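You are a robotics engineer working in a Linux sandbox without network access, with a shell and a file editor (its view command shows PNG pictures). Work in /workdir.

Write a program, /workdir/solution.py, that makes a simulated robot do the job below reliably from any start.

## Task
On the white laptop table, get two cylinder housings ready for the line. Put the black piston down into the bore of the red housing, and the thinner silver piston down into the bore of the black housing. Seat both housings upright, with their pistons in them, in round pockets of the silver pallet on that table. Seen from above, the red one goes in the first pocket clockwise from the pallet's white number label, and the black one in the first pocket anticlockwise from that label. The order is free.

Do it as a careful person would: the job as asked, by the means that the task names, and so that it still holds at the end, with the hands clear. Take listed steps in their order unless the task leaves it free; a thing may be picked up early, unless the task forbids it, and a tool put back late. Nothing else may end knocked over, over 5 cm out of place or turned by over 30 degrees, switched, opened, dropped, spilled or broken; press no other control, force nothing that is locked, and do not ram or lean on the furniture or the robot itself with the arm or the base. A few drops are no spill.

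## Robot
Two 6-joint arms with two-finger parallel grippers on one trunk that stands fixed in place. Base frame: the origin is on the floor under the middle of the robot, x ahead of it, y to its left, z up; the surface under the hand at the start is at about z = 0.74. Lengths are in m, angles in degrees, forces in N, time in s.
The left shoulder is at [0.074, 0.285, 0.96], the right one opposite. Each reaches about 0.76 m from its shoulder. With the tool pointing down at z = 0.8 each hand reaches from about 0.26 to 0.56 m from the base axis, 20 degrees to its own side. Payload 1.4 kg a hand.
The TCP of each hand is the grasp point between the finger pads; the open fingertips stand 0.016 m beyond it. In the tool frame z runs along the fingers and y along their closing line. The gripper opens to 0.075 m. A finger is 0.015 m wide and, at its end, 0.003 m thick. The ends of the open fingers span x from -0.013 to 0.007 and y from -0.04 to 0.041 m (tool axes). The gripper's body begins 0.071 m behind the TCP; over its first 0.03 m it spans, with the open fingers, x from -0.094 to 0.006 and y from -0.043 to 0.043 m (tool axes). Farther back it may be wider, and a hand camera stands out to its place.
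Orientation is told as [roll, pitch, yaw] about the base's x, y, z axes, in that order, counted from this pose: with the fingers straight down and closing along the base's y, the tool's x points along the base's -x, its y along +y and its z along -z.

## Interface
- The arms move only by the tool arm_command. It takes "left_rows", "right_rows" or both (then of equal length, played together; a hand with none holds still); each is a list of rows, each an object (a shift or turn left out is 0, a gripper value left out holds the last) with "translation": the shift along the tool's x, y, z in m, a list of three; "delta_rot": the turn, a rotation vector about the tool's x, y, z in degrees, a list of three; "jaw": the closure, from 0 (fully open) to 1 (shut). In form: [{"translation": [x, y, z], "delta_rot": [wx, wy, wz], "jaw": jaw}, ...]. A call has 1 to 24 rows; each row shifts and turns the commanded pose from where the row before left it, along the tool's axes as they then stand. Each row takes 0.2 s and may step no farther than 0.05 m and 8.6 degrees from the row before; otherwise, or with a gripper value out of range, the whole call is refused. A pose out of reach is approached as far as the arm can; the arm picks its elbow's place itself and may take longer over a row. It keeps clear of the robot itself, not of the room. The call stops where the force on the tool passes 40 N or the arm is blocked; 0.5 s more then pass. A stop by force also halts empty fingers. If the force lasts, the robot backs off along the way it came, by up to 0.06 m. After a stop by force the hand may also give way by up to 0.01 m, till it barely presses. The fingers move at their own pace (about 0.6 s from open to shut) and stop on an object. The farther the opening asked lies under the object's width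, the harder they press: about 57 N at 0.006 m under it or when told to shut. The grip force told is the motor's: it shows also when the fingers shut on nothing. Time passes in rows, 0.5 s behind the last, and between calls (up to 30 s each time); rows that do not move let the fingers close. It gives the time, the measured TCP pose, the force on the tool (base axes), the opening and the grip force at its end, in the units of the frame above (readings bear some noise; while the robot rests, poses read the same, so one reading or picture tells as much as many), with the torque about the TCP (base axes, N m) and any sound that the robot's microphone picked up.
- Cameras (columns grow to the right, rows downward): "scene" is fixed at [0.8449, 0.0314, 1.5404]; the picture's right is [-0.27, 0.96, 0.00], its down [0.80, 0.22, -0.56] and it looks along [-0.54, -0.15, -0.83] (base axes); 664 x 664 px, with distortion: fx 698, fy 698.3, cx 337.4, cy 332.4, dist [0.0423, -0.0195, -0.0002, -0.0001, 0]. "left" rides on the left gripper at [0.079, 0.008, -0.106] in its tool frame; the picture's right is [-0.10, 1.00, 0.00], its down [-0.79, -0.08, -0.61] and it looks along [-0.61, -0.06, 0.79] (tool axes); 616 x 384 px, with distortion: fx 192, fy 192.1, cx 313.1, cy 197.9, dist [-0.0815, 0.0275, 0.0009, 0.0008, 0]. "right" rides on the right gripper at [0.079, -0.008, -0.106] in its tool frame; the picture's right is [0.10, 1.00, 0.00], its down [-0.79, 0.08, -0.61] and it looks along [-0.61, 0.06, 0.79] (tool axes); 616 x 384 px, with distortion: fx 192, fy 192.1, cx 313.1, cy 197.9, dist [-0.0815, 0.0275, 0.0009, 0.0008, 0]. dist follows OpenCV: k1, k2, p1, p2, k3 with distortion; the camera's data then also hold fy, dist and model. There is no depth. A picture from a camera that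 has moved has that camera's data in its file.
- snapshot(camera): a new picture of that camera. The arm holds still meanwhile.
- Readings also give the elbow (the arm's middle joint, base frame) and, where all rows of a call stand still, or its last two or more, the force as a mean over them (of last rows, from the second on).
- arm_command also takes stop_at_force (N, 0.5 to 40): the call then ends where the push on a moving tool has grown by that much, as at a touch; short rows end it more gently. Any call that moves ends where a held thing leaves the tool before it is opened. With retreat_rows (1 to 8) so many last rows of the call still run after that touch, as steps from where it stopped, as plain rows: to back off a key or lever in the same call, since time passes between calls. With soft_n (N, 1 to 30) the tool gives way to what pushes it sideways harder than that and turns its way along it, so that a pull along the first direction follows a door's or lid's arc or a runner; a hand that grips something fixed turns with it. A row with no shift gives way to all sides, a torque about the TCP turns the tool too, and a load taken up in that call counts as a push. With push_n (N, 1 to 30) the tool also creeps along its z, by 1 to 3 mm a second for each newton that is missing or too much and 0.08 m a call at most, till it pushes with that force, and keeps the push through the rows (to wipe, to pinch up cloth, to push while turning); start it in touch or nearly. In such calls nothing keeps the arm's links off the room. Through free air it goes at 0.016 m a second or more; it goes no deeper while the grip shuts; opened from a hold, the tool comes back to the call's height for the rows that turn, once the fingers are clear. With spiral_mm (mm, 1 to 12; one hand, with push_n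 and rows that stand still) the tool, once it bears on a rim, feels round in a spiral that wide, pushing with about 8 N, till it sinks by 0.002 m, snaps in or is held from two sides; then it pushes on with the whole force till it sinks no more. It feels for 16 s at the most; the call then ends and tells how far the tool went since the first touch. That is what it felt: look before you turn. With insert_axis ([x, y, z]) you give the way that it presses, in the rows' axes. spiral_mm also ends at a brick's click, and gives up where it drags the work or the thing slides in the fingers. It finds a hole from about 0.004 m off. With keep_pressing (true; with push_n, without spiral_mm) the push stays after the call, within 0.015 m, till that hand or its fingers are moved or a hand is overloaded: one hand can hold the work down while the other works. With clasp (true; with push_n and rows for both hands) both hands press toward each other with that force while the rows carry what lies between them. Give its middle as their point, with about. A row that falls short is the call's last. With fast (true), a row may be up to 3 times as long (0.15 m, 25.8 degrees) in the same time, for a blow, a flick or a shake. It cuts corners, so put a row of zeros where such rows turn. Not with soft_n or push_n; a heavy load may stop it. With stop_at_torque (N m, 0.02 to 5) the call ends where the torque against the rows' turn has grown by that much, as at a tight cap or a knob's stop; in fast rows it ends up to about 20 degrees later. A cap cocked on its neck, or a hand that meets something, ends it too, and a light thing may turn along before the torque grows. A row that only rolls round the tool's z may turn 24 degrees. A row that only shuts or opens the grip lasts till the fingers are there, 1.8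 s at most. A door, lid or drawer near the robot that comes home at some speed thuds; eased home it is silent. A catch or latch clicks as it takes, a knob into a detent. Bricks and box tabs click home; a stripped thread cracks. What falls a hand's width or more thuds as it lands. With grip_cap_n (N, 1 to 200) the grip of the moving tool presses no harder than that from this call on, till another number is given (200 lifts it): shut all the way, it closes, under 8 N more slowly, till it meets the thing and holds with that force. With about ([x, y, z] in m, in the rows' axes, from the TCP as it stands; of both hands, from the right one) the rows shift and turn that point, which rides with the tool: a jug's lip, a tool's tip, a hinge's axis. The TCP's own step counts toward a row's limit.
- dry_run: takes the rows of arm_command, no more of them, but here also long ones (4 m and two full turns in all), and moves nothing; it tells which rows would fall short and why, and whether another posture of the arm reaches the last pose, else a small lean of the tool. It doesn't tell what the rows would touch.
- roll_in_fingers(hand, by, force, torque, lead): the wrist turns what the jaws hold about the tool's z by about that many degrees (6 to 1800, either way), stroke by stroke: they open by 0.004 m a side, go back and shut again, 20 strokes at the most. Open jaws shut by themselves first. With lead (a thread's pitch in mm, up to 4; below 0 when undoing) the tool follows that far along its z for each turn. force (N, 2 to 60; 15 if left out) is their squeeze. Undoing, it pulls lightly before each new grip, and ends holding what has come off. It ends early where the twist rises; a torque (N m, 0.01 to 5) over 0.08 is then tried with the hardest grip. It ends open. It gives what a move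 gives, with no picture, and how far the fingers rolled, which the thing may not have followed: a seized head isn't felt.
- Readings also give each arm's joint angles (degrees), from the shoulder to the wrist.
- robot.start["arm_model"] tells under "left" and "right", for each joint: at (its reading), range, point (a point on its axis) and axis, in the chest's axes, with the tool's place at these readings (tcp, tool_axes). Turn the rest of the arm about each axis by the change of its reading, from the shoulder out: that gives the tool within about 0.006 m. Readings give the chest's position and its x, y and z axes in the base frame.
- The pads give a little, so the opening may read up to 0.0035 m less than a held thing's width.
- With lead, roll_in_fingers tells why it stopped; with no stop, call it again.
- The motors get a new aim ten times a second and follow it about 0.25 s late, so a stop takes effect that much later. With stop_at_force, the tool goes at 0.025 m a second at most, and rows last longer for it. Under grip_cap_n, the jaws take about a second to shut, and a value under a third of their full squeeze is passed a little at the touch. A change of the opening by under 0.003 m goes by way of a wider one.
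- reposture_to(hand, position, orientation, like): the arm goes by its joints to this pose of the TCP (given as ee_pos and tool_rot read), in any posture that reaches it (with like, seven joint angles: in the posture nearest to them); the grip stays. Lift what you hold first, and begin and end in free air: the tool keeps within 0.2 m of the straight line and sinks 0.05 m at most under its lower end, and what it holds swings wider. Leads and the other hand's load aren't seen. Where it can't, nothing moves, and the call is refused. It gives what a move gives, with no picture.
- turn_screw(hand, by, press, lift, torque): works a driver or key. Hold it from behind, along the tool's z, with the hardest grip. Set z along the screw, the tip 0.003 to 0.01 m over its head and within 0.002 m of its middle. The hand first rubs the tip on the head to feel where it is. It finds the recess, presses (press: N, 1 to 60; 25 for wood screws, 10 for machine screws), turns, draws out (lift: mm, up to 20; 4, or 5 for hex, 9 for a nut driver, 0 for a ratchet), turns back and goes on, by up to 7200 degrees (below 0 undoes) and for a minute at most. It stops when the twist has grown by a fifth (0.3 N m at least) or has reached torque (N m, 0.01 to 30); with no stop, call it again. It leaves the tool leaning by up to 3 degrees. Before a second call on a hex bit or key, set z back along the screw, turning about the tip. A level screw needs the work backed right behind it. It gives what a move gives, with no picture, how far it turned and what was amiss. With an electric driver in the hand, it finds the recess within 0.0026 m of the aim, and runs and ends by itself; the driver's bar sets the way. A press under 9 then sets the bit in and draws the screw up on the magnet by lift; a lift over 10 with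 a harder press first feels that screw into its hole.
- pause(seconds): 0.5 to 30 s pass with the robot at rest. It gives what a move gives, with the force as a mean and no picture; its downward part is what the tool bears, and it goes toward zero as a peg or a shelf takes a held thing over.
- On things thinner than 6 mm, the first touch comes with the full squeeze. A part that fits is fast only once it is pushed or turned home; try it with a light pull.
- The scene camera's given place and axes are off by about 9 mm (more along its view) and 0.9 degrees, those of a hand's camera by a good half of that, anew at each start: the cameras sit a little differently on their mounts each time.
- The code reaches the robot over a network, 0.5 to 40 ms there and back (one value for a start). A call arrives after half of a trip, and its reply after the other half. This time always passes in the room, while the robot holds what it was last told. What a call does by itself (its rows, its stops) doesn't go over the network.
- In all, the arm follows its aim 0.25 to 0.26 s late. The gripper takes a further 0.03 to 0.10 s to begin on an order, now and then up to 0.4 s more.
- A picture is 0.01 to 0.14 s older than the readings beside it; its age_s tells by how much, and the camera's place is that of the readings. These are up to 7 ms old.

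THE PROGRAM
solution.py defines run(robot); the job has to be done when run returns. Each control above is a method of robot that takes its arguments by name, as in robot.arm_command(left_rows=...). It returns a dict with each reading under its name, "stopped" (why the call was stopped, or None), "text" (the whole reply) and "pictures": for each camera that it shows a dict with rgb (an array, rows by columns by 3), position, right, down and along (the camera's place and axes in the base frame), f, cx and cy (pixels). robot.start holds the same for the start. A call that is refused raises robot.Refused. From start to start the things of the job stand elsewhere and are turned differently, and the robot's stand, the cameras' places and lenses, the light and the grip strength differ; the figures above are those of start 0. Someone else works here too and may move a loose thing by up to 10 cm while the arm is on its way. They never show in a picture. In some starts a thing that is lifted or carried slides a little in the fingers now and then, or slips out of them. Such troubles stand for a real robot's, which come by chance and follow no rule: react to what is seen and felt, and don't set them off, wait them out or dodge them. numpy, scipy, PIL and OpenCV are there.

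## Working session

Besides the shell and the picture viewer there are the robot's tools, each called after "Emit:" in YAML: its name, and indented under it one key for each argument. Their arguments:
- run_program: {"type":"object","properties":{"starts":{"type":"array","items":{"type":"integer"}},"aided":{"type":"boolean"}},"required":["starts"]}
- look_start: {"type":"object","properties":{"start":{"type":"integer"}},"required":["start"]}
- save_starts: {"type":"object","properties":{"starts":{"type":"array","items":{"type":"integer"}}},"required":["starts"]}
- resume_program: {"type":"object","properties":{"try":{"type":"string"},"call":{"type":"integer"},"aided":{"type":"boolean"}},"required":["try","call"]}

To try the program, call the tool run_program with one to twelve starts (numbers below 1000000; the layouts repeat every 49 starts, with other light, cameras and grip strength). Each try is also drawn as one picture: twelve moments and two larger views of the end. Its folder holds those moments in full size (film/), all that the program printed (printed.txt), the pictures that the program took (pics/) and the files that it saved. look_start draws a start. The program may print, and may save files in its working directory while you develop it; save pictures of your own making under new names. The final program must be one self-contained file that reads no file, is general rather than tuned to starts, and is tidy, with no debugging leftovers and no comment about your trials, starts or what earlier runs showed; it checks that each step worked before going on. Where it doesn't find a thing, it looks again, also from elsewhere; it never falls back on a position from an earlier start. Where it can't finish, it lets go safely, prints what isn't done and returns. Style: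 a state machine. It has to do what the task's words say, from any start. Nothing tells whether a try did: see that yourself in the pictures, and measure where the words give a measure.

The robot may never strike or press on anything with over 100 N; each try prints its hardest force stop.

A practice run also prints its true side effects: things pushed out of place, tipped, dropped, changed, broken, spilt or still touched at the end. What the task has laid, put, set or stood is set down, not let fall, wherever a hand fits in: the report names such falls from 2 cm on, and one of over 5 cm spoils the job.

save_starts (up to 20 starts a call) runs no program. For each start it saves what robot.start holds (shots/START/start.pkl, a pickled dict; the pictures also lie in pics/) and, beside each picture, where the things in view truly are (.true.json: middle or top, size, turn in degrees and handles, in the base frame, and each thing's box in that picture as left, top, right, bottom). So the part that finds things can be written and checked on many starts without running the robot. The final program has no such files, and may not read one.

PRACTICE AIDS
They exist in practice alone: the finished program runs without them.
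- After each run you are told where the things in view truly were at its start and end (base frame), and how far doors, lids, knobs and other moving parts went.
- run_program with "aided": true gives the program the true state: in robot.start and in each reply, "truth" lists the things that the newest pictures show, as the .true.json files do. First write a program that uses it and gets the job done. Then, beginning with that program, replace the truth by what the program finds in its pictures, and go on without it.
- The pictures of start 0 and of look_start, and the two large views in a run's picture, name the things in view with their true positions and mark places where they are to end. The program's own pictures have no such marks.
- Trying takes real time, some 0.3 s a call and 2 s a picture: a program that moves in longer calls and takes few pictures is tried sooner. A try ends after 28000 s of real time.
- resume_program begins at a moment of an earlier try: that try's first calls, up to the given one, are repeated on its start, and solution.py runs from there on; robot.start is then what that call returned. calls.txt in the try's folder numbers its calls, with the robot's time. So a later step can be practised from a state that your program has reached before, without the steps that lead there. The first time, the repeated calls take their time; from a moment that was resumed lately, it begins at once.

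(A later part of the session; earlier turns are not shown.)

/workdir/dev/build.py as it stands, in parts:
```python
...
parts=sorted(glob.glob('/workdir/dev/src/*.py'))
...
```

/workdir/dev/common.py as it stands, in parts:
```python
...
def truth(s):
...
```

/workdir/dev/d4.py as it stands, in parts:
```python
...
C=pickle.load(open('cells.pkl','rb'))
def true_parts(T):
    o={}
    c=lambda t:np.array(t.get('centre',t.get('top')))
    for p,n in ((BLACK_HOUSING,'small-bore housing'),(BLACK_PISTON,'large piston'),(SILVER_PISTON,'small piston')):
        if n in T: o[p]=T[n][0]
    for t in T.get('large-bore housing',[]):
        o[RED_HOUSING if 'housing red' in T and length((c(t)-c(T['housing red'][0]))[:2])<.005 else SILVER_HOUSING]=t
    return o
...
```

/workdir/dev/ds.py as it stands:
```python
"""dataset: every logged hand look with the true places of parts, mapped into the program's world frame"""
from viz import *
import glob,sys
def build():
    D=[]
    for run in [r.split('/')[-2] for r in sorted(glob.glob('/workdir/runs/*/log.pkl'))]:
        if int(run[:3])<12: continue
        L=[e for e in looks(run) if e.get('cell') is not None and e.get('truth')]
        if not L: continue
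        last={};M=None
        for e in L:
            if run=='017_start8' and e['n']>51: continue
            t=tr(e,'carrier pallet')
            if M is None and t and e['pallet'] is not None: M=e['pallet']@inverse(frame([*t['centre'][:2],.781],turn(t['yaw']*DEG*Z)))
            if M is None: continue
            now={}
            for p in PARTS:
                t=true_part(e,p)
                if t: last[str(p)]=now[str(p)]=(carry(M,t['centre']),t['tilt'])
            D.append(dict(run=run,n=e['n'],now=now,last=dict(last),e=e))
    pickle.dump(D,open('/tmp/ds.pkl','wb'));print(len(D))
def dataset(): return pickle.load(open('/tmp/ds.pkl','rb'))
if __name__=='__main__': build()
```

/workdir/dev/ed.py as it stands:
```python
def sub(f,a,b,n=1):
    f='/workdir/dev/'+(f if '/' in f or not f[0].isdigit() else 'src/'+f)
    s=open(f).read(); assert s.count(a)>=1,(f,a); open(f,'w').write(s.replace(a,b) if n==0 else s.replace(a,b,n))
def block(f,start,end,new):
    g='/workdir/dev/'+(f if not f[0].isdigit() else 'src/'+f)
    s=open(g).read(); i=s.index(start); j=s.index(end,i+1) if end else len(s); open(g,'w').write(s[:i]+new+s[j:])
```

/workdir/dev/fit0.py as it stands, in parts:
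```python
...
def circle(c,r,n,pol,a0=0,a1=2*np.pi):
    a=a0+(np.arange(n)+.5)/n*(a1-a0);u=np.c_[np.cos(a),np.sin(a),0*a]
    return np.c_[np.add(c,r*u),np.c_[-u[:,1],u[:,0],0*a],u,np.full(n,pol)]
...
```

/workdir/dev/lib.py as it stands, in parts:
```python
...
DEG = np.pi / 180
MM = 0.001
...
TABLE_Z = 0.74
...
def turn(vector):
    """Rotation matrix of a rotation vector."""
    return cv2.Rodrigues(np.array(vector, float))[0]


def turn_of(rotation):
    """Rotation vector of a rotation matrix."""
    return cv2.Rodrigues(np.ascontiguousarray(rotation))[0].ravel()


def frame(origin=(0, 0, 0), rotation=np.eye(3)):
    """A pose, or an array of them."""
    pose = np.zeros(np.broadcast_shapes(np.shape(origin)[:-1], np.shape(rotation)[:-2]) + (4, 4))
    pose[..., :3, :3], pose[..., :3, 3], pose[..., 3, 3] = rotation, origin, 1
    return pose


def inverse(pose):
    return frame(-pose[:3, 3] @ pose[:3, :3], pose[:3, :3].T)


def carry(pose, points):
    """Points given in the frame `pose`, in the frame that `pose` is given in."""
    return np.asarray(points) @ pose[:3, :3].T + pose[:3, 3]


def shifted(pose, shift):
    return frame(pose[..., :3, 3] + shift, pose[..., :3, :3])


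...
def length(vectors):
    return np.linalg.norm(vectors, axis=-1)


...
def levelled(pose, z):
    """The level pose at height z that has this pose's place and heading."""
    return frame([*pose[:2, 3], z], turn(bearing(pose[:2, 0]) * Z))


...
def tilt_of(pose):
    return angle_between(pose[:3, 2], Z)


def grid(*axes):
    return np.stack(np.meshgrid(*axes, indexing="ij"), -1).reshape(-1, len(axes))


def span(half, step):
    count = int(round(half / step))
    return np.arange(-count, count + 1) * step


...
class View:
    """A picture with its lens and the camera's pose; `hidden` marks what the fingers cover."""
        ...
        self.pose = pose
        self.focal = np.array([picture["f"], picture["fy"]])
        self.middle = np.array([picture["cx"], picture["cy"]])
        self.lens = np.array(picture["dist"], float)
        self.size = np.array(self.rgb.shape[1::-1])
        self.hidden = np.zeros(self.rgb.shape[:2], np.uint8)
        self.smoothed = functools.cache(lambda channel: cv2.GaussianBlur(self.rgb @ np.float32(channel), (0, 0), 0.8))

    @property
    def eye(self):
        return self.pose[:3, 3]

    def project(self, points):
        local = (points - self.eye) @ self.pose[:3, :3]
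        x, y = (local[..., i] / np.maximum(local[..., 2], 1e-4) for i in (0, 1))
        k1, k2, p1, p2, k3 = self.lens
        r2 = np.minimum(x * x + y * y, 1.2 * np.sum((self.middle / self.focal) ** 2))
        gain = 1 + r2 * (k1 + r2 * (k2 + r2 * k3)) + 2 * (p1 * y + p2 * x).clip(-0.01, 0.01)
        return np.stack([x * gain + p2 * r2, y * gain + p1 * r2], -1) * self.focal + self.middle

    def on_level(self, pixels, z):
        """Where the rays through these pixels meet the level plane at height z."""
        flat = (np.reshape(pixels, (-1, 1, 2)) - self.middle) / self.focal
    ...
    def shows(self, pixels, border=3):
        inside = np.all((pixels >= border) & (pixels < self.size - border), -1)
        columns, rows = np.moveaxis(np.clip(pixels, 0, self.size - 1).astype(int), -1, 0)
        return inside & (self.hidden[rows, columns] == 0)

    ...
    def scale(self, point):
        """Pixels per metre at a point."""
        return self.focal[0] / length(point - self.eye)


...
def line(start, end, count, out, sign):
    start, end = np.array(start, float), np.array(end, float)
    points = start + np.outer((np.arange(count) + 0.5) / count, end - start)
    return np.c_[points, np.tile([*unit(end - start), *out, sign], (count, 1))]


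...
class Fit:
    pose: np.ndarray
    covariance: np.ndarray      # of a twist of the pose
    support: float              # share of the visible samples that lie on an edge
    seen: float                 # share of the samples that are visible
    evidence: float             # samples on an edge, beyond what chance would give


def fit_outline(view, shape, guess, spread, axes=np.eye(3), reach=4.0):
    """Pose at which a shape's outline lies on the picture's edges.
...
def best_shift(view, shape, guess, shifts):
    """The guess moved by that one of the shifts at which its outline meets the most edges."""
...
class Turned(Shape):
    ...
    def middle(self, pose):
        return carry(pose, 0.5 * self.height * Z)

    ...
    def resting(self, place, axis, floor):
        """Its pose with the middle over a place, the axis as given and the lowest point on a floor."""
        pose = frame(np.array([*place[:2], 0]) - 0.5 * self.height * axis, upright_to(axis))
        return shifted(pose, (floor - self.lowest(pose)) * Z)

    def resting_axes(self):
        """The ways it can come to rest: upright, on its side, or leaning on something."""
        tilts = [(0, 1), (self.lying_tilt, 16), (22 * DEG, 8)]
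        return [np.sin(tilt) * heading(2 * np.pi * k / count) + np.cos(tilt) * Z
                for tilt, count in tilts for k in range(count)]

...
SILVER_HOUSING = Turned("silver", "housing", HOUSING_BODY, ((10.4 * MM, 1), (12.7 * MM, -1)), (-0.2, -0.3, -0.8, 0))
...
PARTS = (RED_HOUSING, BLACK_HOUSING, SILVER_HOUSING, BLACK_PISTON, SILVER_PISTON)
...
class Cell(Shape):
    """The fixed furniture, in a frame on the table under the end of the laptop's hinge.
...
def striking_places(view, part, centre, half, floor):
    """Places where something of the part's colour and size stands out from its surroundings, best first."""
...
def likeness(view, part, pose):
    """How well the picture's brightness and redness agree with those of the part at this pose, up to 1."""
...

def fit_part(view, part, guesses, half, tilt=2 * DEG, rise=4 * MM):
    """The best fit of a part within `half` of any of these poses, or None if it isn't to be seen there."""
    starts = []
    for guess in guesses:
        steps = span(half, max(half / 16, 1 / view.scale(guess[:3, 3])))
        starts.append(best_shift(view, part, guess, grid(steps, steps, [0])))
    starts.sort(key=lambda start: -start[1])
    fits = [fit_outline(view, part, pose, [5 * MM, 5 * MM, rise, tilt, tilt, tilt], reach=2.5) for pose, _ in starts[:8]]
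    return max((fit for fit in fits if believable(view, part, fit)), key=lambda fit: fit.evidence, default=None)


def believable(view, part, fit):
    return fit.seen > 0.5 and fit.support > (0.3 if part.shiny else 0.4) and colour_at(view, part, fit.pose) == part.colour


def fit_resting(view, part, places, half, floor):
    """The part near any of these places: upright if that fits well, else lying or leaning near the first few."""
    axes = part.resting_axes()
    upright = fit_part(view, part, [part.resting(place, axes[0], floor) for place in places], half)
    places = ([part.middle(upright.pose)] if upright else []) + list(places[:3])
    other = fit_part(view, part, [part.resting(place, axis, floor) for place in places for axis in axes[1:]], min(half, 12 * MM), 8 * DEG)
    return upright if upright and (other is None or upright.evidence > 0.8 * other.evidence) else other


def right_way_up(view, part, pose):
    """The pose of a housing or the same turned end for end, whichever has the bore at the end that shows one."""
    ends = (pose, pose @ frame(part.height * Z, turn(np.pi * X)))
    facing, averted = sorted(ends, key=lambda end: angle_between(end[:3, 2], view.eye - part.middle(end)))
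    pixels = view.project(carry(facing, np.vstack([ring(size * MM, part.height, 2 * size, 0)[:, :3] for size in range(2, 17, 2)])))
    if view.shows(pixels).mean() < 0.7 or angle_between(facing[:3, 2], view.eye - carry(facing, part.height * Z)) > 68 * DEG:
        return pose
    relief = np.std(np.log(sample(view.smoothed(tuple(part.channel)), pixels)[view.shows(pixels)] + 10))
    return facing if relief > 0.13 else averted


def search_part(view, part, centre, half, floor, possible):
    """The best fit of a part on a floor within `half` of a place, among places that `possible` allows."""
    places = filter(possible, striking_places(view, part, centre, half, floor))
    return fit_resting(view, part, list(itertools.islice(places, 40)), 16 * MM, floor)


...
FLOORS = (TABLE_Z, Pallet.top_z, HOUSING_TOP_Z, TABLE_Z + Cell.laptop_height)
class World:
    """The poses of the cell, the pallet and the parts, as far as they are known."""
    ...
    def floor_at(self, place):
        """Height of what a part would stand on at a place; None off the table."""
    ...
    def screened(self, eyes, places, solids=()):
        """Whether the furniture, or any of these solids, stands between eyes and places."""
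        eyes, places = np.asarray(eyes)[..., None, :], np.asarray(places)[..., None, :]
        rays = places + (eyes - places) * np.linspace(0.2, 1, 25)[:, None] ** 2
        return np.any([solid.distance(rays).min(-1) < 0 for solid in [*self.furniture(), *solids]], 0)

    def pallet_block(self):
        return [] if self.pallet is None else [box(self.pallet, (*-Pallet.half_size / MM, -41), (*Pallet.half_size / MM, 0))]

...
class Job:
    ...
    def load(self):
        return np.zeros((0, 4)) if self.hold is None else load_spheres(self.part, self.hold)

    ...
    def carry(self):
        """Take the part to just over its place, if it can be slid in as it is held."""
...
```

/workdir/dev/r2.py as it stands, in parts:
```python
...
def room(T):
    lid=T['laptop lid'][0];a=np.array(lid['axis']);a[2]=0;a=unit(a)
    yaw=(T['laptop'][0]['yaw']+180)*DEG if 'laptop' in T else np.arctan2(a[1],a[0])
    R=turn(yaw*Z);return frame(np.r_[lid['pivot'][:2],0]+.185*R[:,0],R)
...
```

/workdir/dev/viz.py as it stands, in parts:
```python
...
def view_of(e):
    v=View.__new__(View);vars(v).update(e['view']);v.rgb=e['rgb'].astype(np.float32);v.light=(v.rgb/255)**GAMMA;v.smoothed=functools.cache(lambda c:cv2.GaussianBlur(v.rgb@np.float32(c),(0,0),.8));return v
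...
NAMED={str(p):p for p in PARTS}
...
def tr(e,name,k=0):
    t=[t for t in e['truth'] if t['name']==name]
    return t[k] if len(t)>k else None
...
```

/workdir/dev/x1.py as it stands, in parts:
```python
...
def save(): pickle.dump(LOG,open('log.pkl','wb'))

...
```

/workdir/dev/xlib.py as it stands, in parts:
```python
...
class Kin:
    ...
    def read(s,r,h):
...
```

```bash
cd /workdir/dev; export OMP_NUM_THREADS=1
cat > /tmp/e.py <<'E'
from ed import *
sub('20_edges.py','''    evidence: float             # samples on an edge, beyond what chance would give
''','''    evidence: float             # samples on an edge, beyond what chance would give
    merit: float = 0.0          # of a part's fit: about 1 where the part shows as clearly as it usually does
''')
sub('30_shapes.py','''    @property
    def bleed(self):''','''    @property
    def clarity(self):
        """What its edges and shades usually score where it truly is."""
        return 0.8 if not self.shiny else 0.7 if self.kind == "piston" else 0.55

    @property
    def bleed(self):''')
block('50_find.py','def fit_part','def right_way_up','''def fit_part(view, part, guesses, half, tilt=2 * DEG, rise=4 * MM):
    """The best fit of a part within `half` of any of these poses."""
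    starts = []
    for guess in guesses:
        steps = span(half, max(half / 16, 1 / view.scale(guess[:3, 3])))
        starts.append(best_shift(view, part, guess, grid(steps, steps, [0]))[0])
    starts.sort(key=lambda pose: -likeness(view, part, pose))
    fits = [fit_outline(view, part, pose, [5 * MM, 5 * MM, rise, tilt, tilt, tilt], reach=2.5) for pose in starts[:8]]
    for fit in fits:
        fit.merit = min(1, fit.seen / 0.6) * (2 * likeness(view, part, fit.pose) + fit.support) / (3 * part.clarity)
    return max(fits, key=lambda fit: fit.merit)


def fit_resting(view, part, places, half, floor):
    """The part near any of these places: upright if that fits well, else lying or leaning near the first few."""
    axes = part.resting_axes()
    upright = fit_part(view, part, [part.resting(place, axes[0], floor) for place in places], half)
    poses = [part.resting(place, axis, floor) for place in [part.middle(upright.pose), *places[:3]] for axis in axes[1:]]
    other = fit_part(view, part, poses, min(half, 12 * MM), 8 * DEG)
    if DEBUG: return upright, other
    return upright if upright.merit > other.merit - 0.06 else other


''')
block('50_find.py','def search_part',None,'''def search_part(view, part, centre, half, floor, possible):
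    """The best fit of a part on a floor within `half` of a place, among places that `possible` allows, or None."""
    places = list(itertools.islice(filter(possible, striking_places(view, part, centre, half, floor)), 40))
    return fit_resting(view, part, places, 16 * MM, floor) if places else None
''')
E
PYTHONPATH=. python /tmp/e.py; python build.py --lib
cat > d5.py <<'E'
from d4 import *
import lib;lib.DEBUG=True
out=[]
for s in range(int(sys.argv[1]),60,2):
    cam,cell,pal=C[s];T=truth(s);v=View(load(s)['pictures']['scene'],cam);tp=true_parts(T)
    W=World();W.cell=cell;W.pallet=levelled(pal,.781)
    for part in PARTS:
        if part not in tp: continue
        t=np.array(tp[part]['centre'])
        others=[(o.middle(p),o.radius+.004) for o,p in W.parts.items()]
        for mode in ('true','false'):
          taken=others+([(t,part.radius+.03)] if mode=='false' else [])
          for floor in FLOORS:
            if mode=='true' and floor!=TABLE_Z: continue
            ok=lambda p:W.floor_at(p)==floor and all(length((p-m)[:2])>r for m,r in taken) and not W.screened(v.eye,[*p[:2],floor+part.height],W.pallet_block())
            r=search_part(v,part,carry(cell,Cell.work_middle),.4,floor,ok)
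            if not r: 
                if mode=='true': print(s,part,'no places')
                continue
            out.append(dict(s=s,part=str(part),mode=mode,floor=floor,tilt=tp[part]['tilt'],f=[(f.merit,f.support,f.evidence,length((part.middle(f.pose)-t)[:2]),tilt_of(f.pose)/DEG,ok(part.middle(f.pose))) for f in r],poses=[f.pose for f in r]))
            if mode=='true': W.parts[part]=max(r,key=lambda f:f.merit).pose
pickle.dump(out,open(f'/tmp/d5_{sys.argv[1]}.pkl','wb'))
E
(python d5.py 0 & python d5.py 1; wait)
cat > d6.py <<'E'
from viz import *
O=pickle.load(open('/tmp/d5_0.pkl','rb'))+pickle.load(open('/tmp/d5_1.pkl','rb'))
for name in NAMED:
    T=[o for o in O if o['part']==name and o['mode']=='true'];F=np.array([o['f'] for o in O if o['part']==name and o['mode']=='false'],float)
    U=np.array([o['f'] for o in T if o['tilt']<5],float)
    print(name,'true up',np.percentile(U[:,0,0],[0,5,25,50]),'other-up',np.percentile(U[:,1,0]-U[:,0,0],[50,90,100]),'| false up',np.percentile(F[:,0,0]*F[:,0,5],[50,95,100]),'other',np.percentile(F[:,1,0]*F[:,1,5],[50,95,100]))
    for o in T:
        u,t=o['f']
        if o['tilt']>=5 or u[3]>.03 or u[0]<.7: print('   ',o['s'],'tilt',o['tilt'],np.array(u[:5]),np.array(t[:5]))
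E
python d6.py
```

```text
Still running in the background as job /tmp/bash_jobs.1000/dfe9f3d26493 (pid 6628).
```

```bash
ps aux | grep d5.py | head; ls -la /tmp/d5_*; cat /tmp/bash_jobs.1000/dfe9f3d26493/stderr | tail
```

```text
agent     6845  0.0  0.0   4320  2600 ?        S    22:25   0:00 grep d5.py
-rw-r--r-- 1 agent agent 324904 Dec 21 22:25 /tmp/d5_0.pkl
```

```bash
sleep 45; cat /tmp/bash_jobs.1000/dfe9f3d26493/stdout; cat /tmp/bash_jobs.1000/dfe9f3d26493/stderr | tail
```

```text
red housing true up [0.91 0.94 0.97 0.99] other-up [-0.02 -0.01 -0.  ] | false up [0.15 0.27 0.74] other [0.29 0.43 0.73]
    16 tilt 0 [ 1.    0.72 62.47  0.03  0.57] [ 0.99  0.7  59.14  0.03  0.69]
    32 tilt 0 [ 0.98  0.72 60.15  0.03  0.65] [ 0.91  0.59 44.22  0.02 13.81]
    53 tilt 0 [ 0.95  0.82 65.67  0.03  2.01] [ 0.92  0.77 60.02  0.03  2.96]
black housing true up [0.69 0.96 1.   1.02] other-up [-0.01  0.    0.01] | false up [0.22 0.45 0.61] other [0.36 0.59 0.68]
    12 tilt 90 [ 0.67  0.59 41.17  0.24  1.29] [ 0.89  0.81 43.43  0.01 91.5 ]
    16 tilt 0 [ 0.99  0.75 61.66  0.03  1.5 ] [ 0.97  0.73 59.57  0.03  1.74]
    44 tilt 20 [ 0.91  0.59 43.97  0.02 16.41] [ 0.98  0.74 60.11  0.02 19.78]
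    50 tilt 29 [ 0.78  0.34 14.41  0.02  4.7 ] [ 1.02  0.76 55.09  0.02 28.89]
    54 tilt 19 [ 0.78  0.39 20.82  0.02  6.59] [ 0.94  0.72 36.67  0.01 73.52]
    1 tilt 29 [ 0.8   0.32 12.88  0.    3.75] [ 0.98  0.72 51.05  0.   29.96]
    5 tilt 19 [ 0.8   0.44 25.74  0.    1.91] [ 1.    0.7  57.05  0.   17.89]
    9 tilt 0 [ 0.69  0.5  33.39  0.    0.96] [ 0.68  0.46 28.96  0.01  1.23]
    15 tilt 90 [ 0.62  0.29 10.15  0.01  2.64] [ 0.99  0.83 45.17  0.01 89.68]
    31 tilt 21 [ 0.96  0.65 47.83  0.02 16.21] [ 1.03  0.82 66.72  0.02 21.23]
silver housing true up [0.62 0.82 0.94 1.01] other-up [-0.02  0.02  0.31] | false up [0.28 0.61 0.78] other [0.52 0.81 0.91]
    16 tilt 0 [ 1.19  0.64 62.01  0.04  1.53] [ 1.18  0.63 60.04  0.04  1.67]
    1 tilt 0 [ 0.62  0.12 -5.34  0.36  0.77] [ 0.93  0.4  26.6   0.01  9.38]
    53 tilt 0 [ 1.    0.6  53.43  0.03  0.29] [ 1.01  0.59 50.63  0.04 76.57]
black piston true up [0.98 1.04 1.05 1.06] other-up [-0.01  0.    0.04] | false up [0.34 0.53 0.76] other [0.52 0.67 0.82]
    16 tilt 0 [ 1.06  0.74 29.85  0.03  1.07] [ 1.04  0.73 29.09  0.03  3.88]
    53 tilt 0 [ 1.08  0.77 26.05  0.03  0.74] [  1.06   0.72  20.66   0.03 124.63]
silver piston true up [0.42 0.57 0.8  0.94] other-up [-0.01  0.08  0.28] | false up [0.39 0.66 0.8 ] other [0.57 0.73 0.85]
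    14 tilt 0 [ 0.8   0.33 11.74  0.33  1.56] [  0.85   0.38  16.86   0.34 103.88]
    16 tilt 0 [ 1.03  0.62 39.71  0.03  0.95] [ 1.02  0.6  37.3   0.03  5.42]
    38 tilt 0 [0.57 0.27 6.03 0.31 1.19] [  0.66   0.33   8.94   0.09 109.7 ]
    42 tilt 0 [0.59 0.24 3.46 0.61 2.55] [  0.67   0.31  10.24   0.6  115.84]
    46 tilt 0 [ 0.52  0.51 26.35  0.01  3.09] [  0.62   0.4   12.33   0.01 107.35]
    54 tilt 0 [0.42 0.24 3.75 0.29 2.16] [  0.7    0.32   8.65   0.09 110.34]
    17 tilt 0 [ 0.56  0.16 -2.99  0.41  0.97] [ 0.68  0.22  2.04  0.41 31.05]
    43 tilt 0 [ 0.65  0.48 24.1   0.02  1.58] [ 0.79  0.43 21.23  0.02 16.98]
    47 tilt 0 [0.6  0.27 6.35 0.6  1.13] [ 0.67  0.32 11.41  0.6  29.99]
    53 tilt 0 [ 0.94  0.61 35.22  0.03  1.54] [ 0.69  0.41 19.65  0.03 20.77]
    57 tilt 0 [ 0.64  0.48 24.17  0.01  0.35] [ 0.67  0.33 11.1   0.01 30.31]
```

```bash
cd /workdir/runs; for r in 014* 015* 017*; do echo -n "$r: "; grep -E "seating| inspect " $r/log.txt 2>/dev/null | awk '/inspect/{printf "| %s%s ", substr($4,1,1), substr($5,1,1)} /seating/{printf "%s(%s) ", $2, $NF}'; echo; done | cut -c1-420
```

```text
014_start0: | bh 0.43(t0) | rh 0.56(t0) | sp 0.60(t0) | bp 0.82(t0) | sp 0.62(t0) 
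014_start1: | rh -0.49(t6) -0.52(t6) | rh 0.57(t0) | bh 0.36(t0) | bp 0.61(t0) | sp 0.42(t0) | bp 0.56(t0) 
014_start12: | rh 0.64(t0) | bh 0.65(t0) | bp 0.66(t0) | sp 0.58(t0) | bp 0.72(t0) 
014_start2: | rh 0.60(t0) | bh 0.50(t0) | bp 0.67(t0) | sp 0.37(t0) | bp 0.63(t0) 
014_start26: | rh 0.60(t0) | bh 0.51(t0) | bp 0.69(t0) | sp 0.37(t0) | bp 0.59(t0) 
014_start35: | rh 0.68(t0) | bh -0.63(t6) -0.59(t6) | bh 0.61(t0) | bp 0.81(t0) | sp 0.71(t0) | bp 0.79(t0) 
015_start12: 
017_start107: | rh 0.72(t0) | bh 0.38(t0) | bp -0.82(t9) | sp 0.10(t0) 0.59(t0) | bp -0.75(t9) | bp -0.77(t9) | bp -0.77(t9) | bp -0.84(t9) | bp -0.74(t9) | bp -0.90(t9) | bp -0.85(t9) | bp -0.72(t9) | bp -0.87(t9) | bp -0.83(t9) | bp -0.73(t9) | bp -0.79(t9) | bp -0.69(t9) -0.62(t9) | bp -0.70(t9) -0.70(t9) | bp -0.79(t9) 
017_start15: | rh 1.23(t0) | bh 0.67(t0) | rh 0.67(t0) | bp 0.78(t0) | sp 0.32(t0) | bp -1.00(t0) | bp 0.55(t0) 
017_start24: | bh 0.58(t0) | rh 0.42(t0) | sp 0.42(t0) | bp 0.75(t0) | sp 0.51(t0) 
017_start31: | bh 0.87(t0) | rh 0.41(t0) | sp 0.86(t0) | bp 0.61(t0) | sp 0.89(t0) 
017_start36: | bh 0.52(t0) | rh 0.62(t0) | sp 0.45(t0) | bp 0.49(t0) | sp 0.42(t0) 
017_start44: | bh 0.84(t0) | rh 0.63(t0) | bp 0.68(t0) | bh 0.72(t0) 
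017_start48: | bh 0.54(t0) | rh 0.58(t0) | sp 0.55(t0) | bp -1.00(t19) | rh 0.57(t0) | sp 0.59(t0) | bp 0.54(t0) 0.71(t0) 0.61(t0) 0.47(t0) 
017_start8: | bh 0.70(t0) | rh 0.64(t0) | bp -1.00(t14) | rh -0.74(t8) | rh 0.54(t0) | bp | bp | bp | bp | bh | bh | bh 
```

```bash
cd /workdir/dev; export OMP_NUM_THREADS=1
cat > lp1.py <<'E'
from d4 import *
from ds import dataset
D=dataset();out=[];M={}
for d in D:
    e=d['e'];s=int(d['run'].split('start')[1])%49
    t=tr(e,'carrier pallet')
    if d['run'] not in M and t and e['pallet'] is not None: M[d['run']]=e['pallet']@inverse(frame([*t['centre'][:2],.781],turn(t['yaw']*DEG*Z)))
    if e['kind']=='scene' or d['run'] not in M or 'laptop lid' not in truth(s) or e['state']=='calibrate' or (d['run']=='017_start8' and e['n']>30): continue
    cell=M[d['run']]@shifted(room(truth(s)),.74*Z);v=view_of(e)
    c=carry(cell,[0,-.02,.04]);eye=carry(inverse(cell),v.eye)
    if v.shows(v.project(c),40) and length(c-v.eye)<.27 and (c-v.eye)@v.pose[:3,2]>.05: out.append((d['run'],d['n'],cell,eye))
print(len(out));pickle.dump(out,open('/tmp/lp.pkl','wb'))
print([(i,o[0][2:],o[1],(o[3]*1e3).astype(int).tolist()) for i,o in enumerate(out)][::3])
E
python lp1.py
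```

```text
84
[(0, '2_start0', 18, [-20, 113, 127]), (3, '2_start0', 21, [-14, 113, 117]), (6, '2_start0', 82, [32, 142, 194]), (9, '2_start2', 61, [20, 141, 186]), (12, '2_start35', 26, [56, 198, 134]), (15, '2_start35', 52, [-14, 123, 98]), (18, '2_start35', 74, [54, 101, 161]), (21, '2_start35', 91, [99, 83, 218]), (24, '2_start35', 117, [88, 129, 192]), (27, '2_start35', 127, [-21, 173, 70]), (30, '4_start0', 19, [-20, 117, 81]), (33, '4_start1', 34, [-8, 95, 93]), (36, '4_start12', 5, [32, 64, 121]), (39, '4_start12', 10, [-1, 144, 105]), (42, '4_start35', 13, [55, 198, 134]), (45, '4_start35', 45, [-11, 119, 97]), (48, '7_start107', 32, [26, 138, 190]), (51, '7_start15', 19, [19, 128, 190]), (54, '7_start15', 66, [115, 24, 38]), (57, '7_start24', 12, [18, 153, 139]), (60, '7_start24', 25, [3, 109, 128]), (63, '7_start24', 28, [4, 111, 114]), (66, '7_start31', 26, [55, 187, 30]), (69, '7_start36', 6, [-9, 214, 129]), (72, '7_start36', 27, [28, 107, 122]), (75, '7_start44', 21, [76, 49, 93]), (78, '7_start44', 28, [61, 47, 90]), (81, '7_start8', 21, [58, 21, 66])]
```

```bash
cd /workdir/dev; export OMP_NUM_THREADS=1
cat > lp2.py <<'E'
from ds import *
from PIL import Image
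by={(d['run'],d['n']):d for d in dataset()};O=pickle.load(open('/tmp/lp.pkl','rb'))
LID=frame(29*MM*Z,turn(125*DEG*X))
def seg(a,b): return np.linspace(a,b,14)*MM
E=[(carry(LID,seg((0,0,-3),(0,120,-3))),(255,0,0)),(carry(LID,seg((0,0,7),(0,120,7))),(255,255,0)),(carry(LID,np.r_[seg((-15,20,0),(-15,120,0)),seg((-15,20,0),(-120,20,0))]),(0,255,0)),
   (np.r_[seg((0,-12,0),(0,130,0)),seg((0,-12,24),(0,130,24)),seg((0,-12,0),(0,-12,24))[::4]],(0,255,255))]
ims=[]
for i in map(int,sys.argv[1:]):
    run,n,cell,eye=O[i];v=view_of(by[run,n]['e']);c=v.project(carry(cell,[0,0,.04]));h=100;z=2.4;lo=c-h
    im=cv2.warpAffine(v.rgb,np.float32([[z,0,-lo[0]*z],[0,z,-lo[1]*z]]),(480,480),flags=cv2.INTER_CUBIC).clip(0,255);im=(255*(im/255)**.6).astype(np.uint8)
    for P,col in E:
        for a in v.project(carry(cell,P)): cv2.circle(im,tuple(((a-lo)*z*8).clip(-1e5,1e5).astype(int)),10,col,-1,cv2.LINE_AA,3)
    ims.append(im[::-1,::-1])
Image.fromarray(np.vstack([np.hstack(ims[i:i+3]) for i in range(0,len(ims),3)])).save('/tmp/a.png')
E
python lp2.py 54 75 81 21 36 24
```

```text
(no output)
```

View /tmp/a.png

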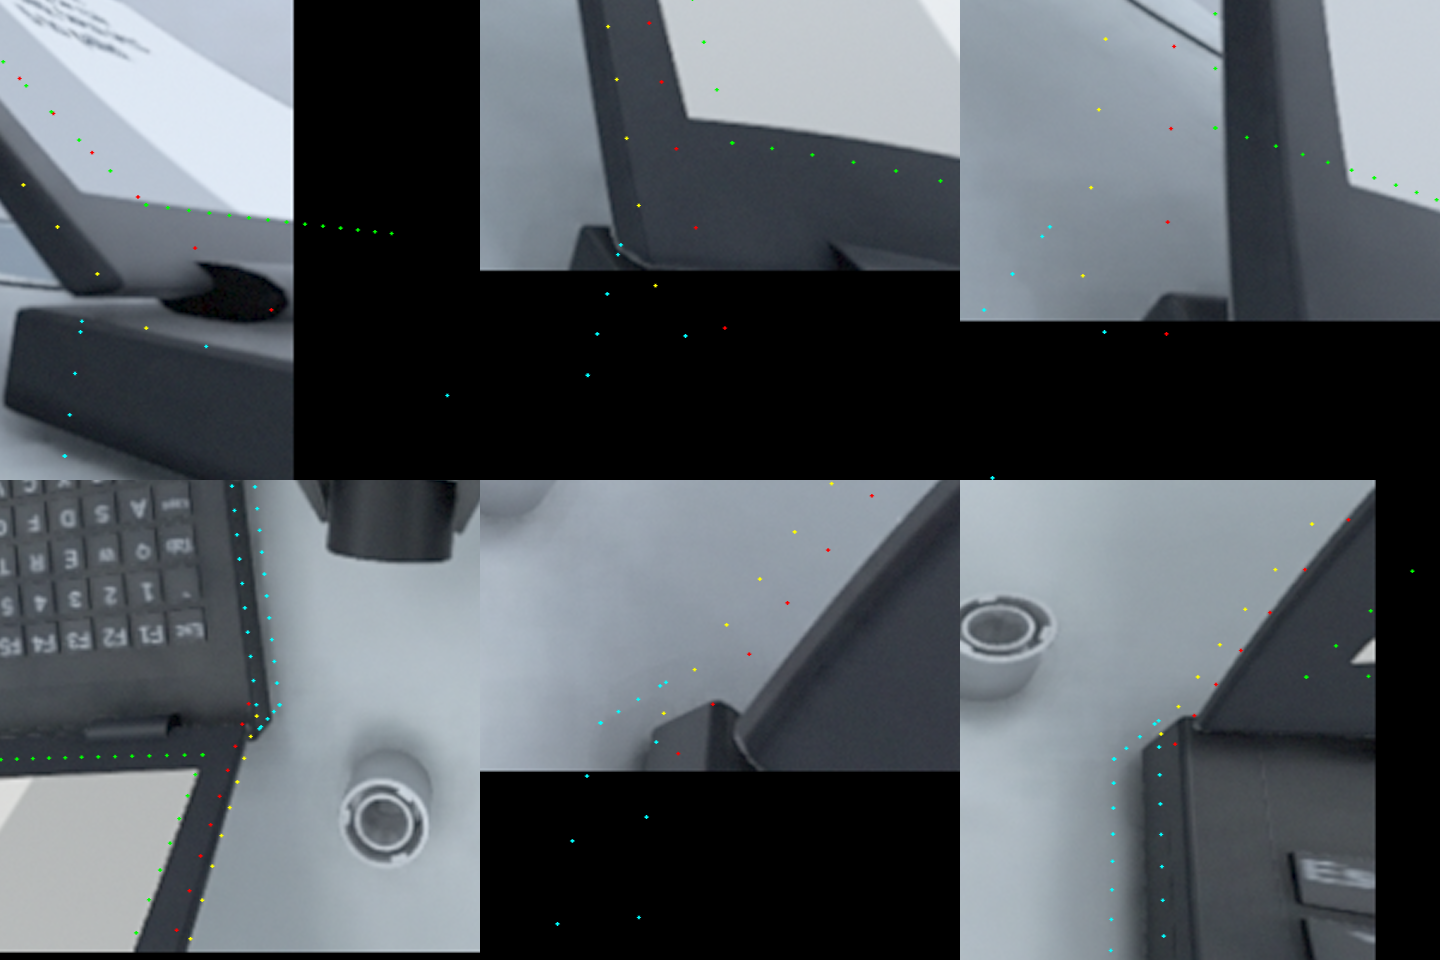

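```bash
cd /workdir/dev; export OMP_NUM_THREADS=1
cat > lp3.py <<'E'
from ds import *
by={(d['run'],d['n']):d for d in dataset()};O=pickle.load(open('/tmp/lp.pkl','rb'))
O=[o for o in O if o[0]!='017_start8'];V=[view_of(by[o[0],o[1]]['e']) for o in O]
class Lap(Shape):
    faint=10.
    def __init__(s,p): s.p=p
    def outline(s,eye):
        p={k:v*MM for k,v in s.p.items()};LID=frame(29*MM*Z,turn(s.p['ang']*DEG*X))
        x,_,z=carry(inverse(LID),eye);lid=[]
        for face,out in ((p['front'],-1),(p['back'],1)):
            if (x>0)!=((z-face)*out>0): lid.append(line((p['lx'],.01,face),(p['lx'],.2,face),40,out*Z if x>0 else X,1))
        if z<-.01: lid+=[line((p['sx'],p['sy'],p['sz']),(p['sx'],.2,p['sz']),36,X,-1),line((p['sx'],p['sy'],p['sz']),(-.12,p['sy'],p['sz']),24,-Y,-1)]
        e=np.vstack(lid);e=np.c_[carry(LID,e[:,:3]),e[:,3:6]@LID[:3,:3].T,e[:,6:9]@LID[:3,:3].T,e[:,9]]
        base=[line((0,p['rear']+.004,p['bot']),(0,.13,p['bot']),30,-Z,1) if eye[0]>0 else line((0,0,p['top']),(0,.13,p['top']),30,X,1)]
        if eye[0]>.02 and eye[1]>0: base.append(line((0,p['rear'],.003),(0,p['rear'],.021),8,-Y,1))
        return np.vstack([e,*base])
p=dict(ang=125,front=-3,back=7,lx=0,sx=-15,sy=20,sz=-3,rear=-12,bot=1,top=24)
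sh=grid(span(.018,.002),span(.018,.003),span(.009,.003))
def start(S,v,cell):
    g,_=best_shift(v,S,cell,sh@cell[:3,:3].T);return fit_outline(v,S,g,[.005]*3+[1*DEG]*3,reach=5).pose
P=[start(Lap(p),v,o[2]) for v,o in zip(V,O)]
def score(p): 
    F=[fit_outline(v,Lap(p),g,[.003]*3+[.7*DEG]*3,reach=3) for v,g in zip(V[::2],P[::2])];return np.mean([f.support for f in F])
best=score(p);print(best)
for step in (2,1,.5):
    for k in p:
        for d in (step,-step):
            while True:
                q={**p,k:p[k]+d};s=score(q)
                if s<=best+.001: break
                p,best=q,s
    P=[start(Lap(p),v,o[2]) for v,o in zip(V,O)];best=score(p)
    print(best,p,flush=True)
F=[fit_outline(v,Lap(p),g,[.003]*3+[.7*DEG]*3,reach=3) for v,g in zip(V,P)]
E=np.array([np.r_[(inverse(o[2])@f.pose)[:3,3]/MM,turn_of((inverse(o[2])@f.pose)[:3,:3])/DEG,f.support,f.evidence,np.sqrt(np.diag(f.covariance))[:3]/MM] for f,o in zip(F,O)])
print(np.percentile(E,[5,25,50,75,95],0))
E
timeout 570 python lp3.py
```

```text
0.7221732417505612
0.7271393708568625 {'ang': 125, 'front': -5, 'back': 7, 'lx': 0, 'sx': -15, 'sy': 20, 'sz': -3, 'rear': -12, 'bot': 1, 'top': 24}
0.7291318964380576 {'ang': 125, 'front': -6, 'back': 7, 'lx': 0, 'sx': -15, 'sy': 20, 'sz': -3, 'rear': -12, 'bot': 1, 'top': 24}
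0.7291318964380576 {'ang': 125, 'front': -6, 'back': 7, 'lx': 0, 'sx': -15, 'sy': 20, 'sz': -3, 'rear': -12, 'bot': 1, 'top': 24}
[[-11.75 -18.83 -10.94  -1.18  -1.35  -0.53   0.36   6.94   0.2    0.97   0.25]
 [ -6.97 -15.59  -7.05  -0.52  -0.37  -0.19   0.66  23.24   0.75   1.12   0.59]
 [ -2.11 -12.11  -3.55  -0.08   0.27   0.26   0.8   44.22   0.94   1.33   0.99]
 [  0.22  -7.03  -0.14   0.14   0.56   0.78   0.85  66.46   1.09   1.62   1.77]
 [  6.52   0.21   6.93   0.52   1.14   2.36   0.9   77.19   1.82   2.18   2.38]]
```

```bash
cd /workdir/dev; export OMP_NUM_THREADS=1; cat r2.py | head -20
cat > lp4.py <<'E'
exec(open('lp3.py').read().split('def score')[0].replace("front=-3","front=-5"))
from d4 import *
import lib;lib.DEBUG=False
R=[]
for v,o,g in zip(V,O,P):
    s=int(o[0].split('start')[1])%49;T=truth(s);t=true_parts(T).get(SILVER_HOUSING)
    f=fit_outline(v,Lap(p),g,[.003]*3+[.7*DEG]*3,reach=3)
    if not t or f.evidence<40: continue
    c=carry(inverse(shifted(room(T),.74*Z)),t['centre'])
    h=fit_part(v,SILVER_HOUSING,[f.pose@frame(c*[1,1,0])],.02)
    if h.merit>.85 and h.seen>.8: R.append(np.r_[c,(inverse(f.pose)@h.pose)[:3,3]-c*[1,1,0],(inverse(o[2])@h.pose)[:3,3]-c*[1,1,0],o[3]]/MM);print(o[0],o[1],R[-1].round())
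E
python lp4.py | awk 'NR%2' | cut -c1-120
```

```text
from viz import *
def room(T):
    lid=T['laptop lid'][0];a=np.array(lid['axis']);a[2]=0;a=unit(a)
    yaw=(T['laptop'][0]['yaw']+180)*DEG if 'laptop' in T else np.arctan2(a[1],a[0])
    R=turn(yaw*Z);return frame(np.r_[lid['pivot'][:2],0]+.185*R[:,0],R)
if __name__=='__main__':
  acc=[];th={}
  for s in range(60):
    T=truth(s)
    if 'laptop lid' not in T or 'carrier pallet' not in T: print('no lid or pallet',s,'laptop lid' in T);continue
    Rm=room(T);p=load(s)['pictures']['scene'];v=View(p,camera_pose(p))
    t=T['carrier pallet'][0];P=frame([*t['centre'][:2],.781],turn(t['yaw']*DEG*Z))
    f=search_pallet(v,P[:3,3],.04);v.pose=shifted(v.pose,P[:3,3]-f.pose[:3,3])
    xs=np.arange(-.45,.75,.002);ys=np.arange(.55,-.6,-.002)
    pl=carry(Rm,np.stack(np.broadcast_arrays(xs,ys[:,None],.74),-1));px=v.project(pl)
    im=sample(v.rgb,px);im[~v.shows(px)]=np.nan;acc.append(im/np.nanmedian(im[250:350,250:350])*170)
    for k,x in T.items():
        for y in x: th.setdefault(k,[]).append(carry(inverse(Rm),y.get('centre',y.get('top'))))
    th.setdefault('robot',[]).append(carry(inverse(Rm),[0,0,0]))
  M=np.nan_to_num(np.nanmedian(acc,0)).clip(0,255).astype(np.uint8);M=cv2.resize(M,None,fx=2,fy=2)
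012_start0 18 [ 52. -50.  12.   1.   2.   0.  -4.   0.  -7. -21. 114. 127.]
012_start0 20 [ 52. -50.  12.   1.   3.  -1.   1.  -1.   1. -14. 114.  68.]
012_start0 82 [ 52. -50.  12.   1.  -2.  -2.  -7. -16. -28.  33. 143. 194.]
012_start35 37 [ 52. -50.  12.   0.   2.   2.   2. -10.  -5.  27. 148. 191.]
012_start35 52 [ 52. -50.  12.   0.   2.   0.  -0.  -7.  -3. -14. 124.  98.]
012_start35 54 [ 52. -50.  12.   1.   3.  -0.  -2.  -5.  -1. -12. 121. 124.]
012_start35 126 [ 52. -50.  12.   1.   5.   0.   3.  -7.  -3. -23. 175.  98.]
012_start35 128 [ 52. -50.  12.   0.   5.   1.  -1.  -5.  -1. -23. 174. 119.]
014_start0 19 [ 52. -50.  12.   0.   5.   0.  -2.  -0.   1. -20. 117.  82.]
014_start0 21 [ 52. -50.  12.   0.   1.  -0.  -2.  -3.   1. -12. 111. 109.]
014_start12 11 [ 52. -50.  12.  -0.   3.  -0.  -1.  -4.   4.   2. 144. 160.]
014_start35 14 [ 52. -50.  12.   3.   8.   3.  -5.  -4.  -2.  56. 197. 185.]
014_start35 45 [ 52. -50.  12.   0.   2.  -0.   3.  -9.  -0. -12. 120.  98.]
014_start35 47 [ 52. -50.  12.   0.   3.  -0.   2.  -8.   1.  -7. 115. 120.]
017_start15 65 [ 53. -50.  12.  29.  12.   4.   3.  -5.  -2. 115.  30.  63.]
017_start24 26 [ 52. -50.  12.   0.   0.  -1.   3.   0.  -1.  -1. 116.  93.]
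017_start31 25 [ 52. -50.  12.   3.  10.  -0.  10.  -8.  -1.  60. 190.  58.]
017_start36 5 [ 52. -50.  12.   1.  -1.  -2.  -3.  -7.  -4. -12. 213. 158.]
017_start44 19 [ 53. -50.  12.  13.   8.   4.   3.  -8.  -4.  79.  53.  91.]
017_start44 24 [ 53. -50.  12.  13.  10.   1.   5.  -4.  -1.  76.  50.  61.]
```

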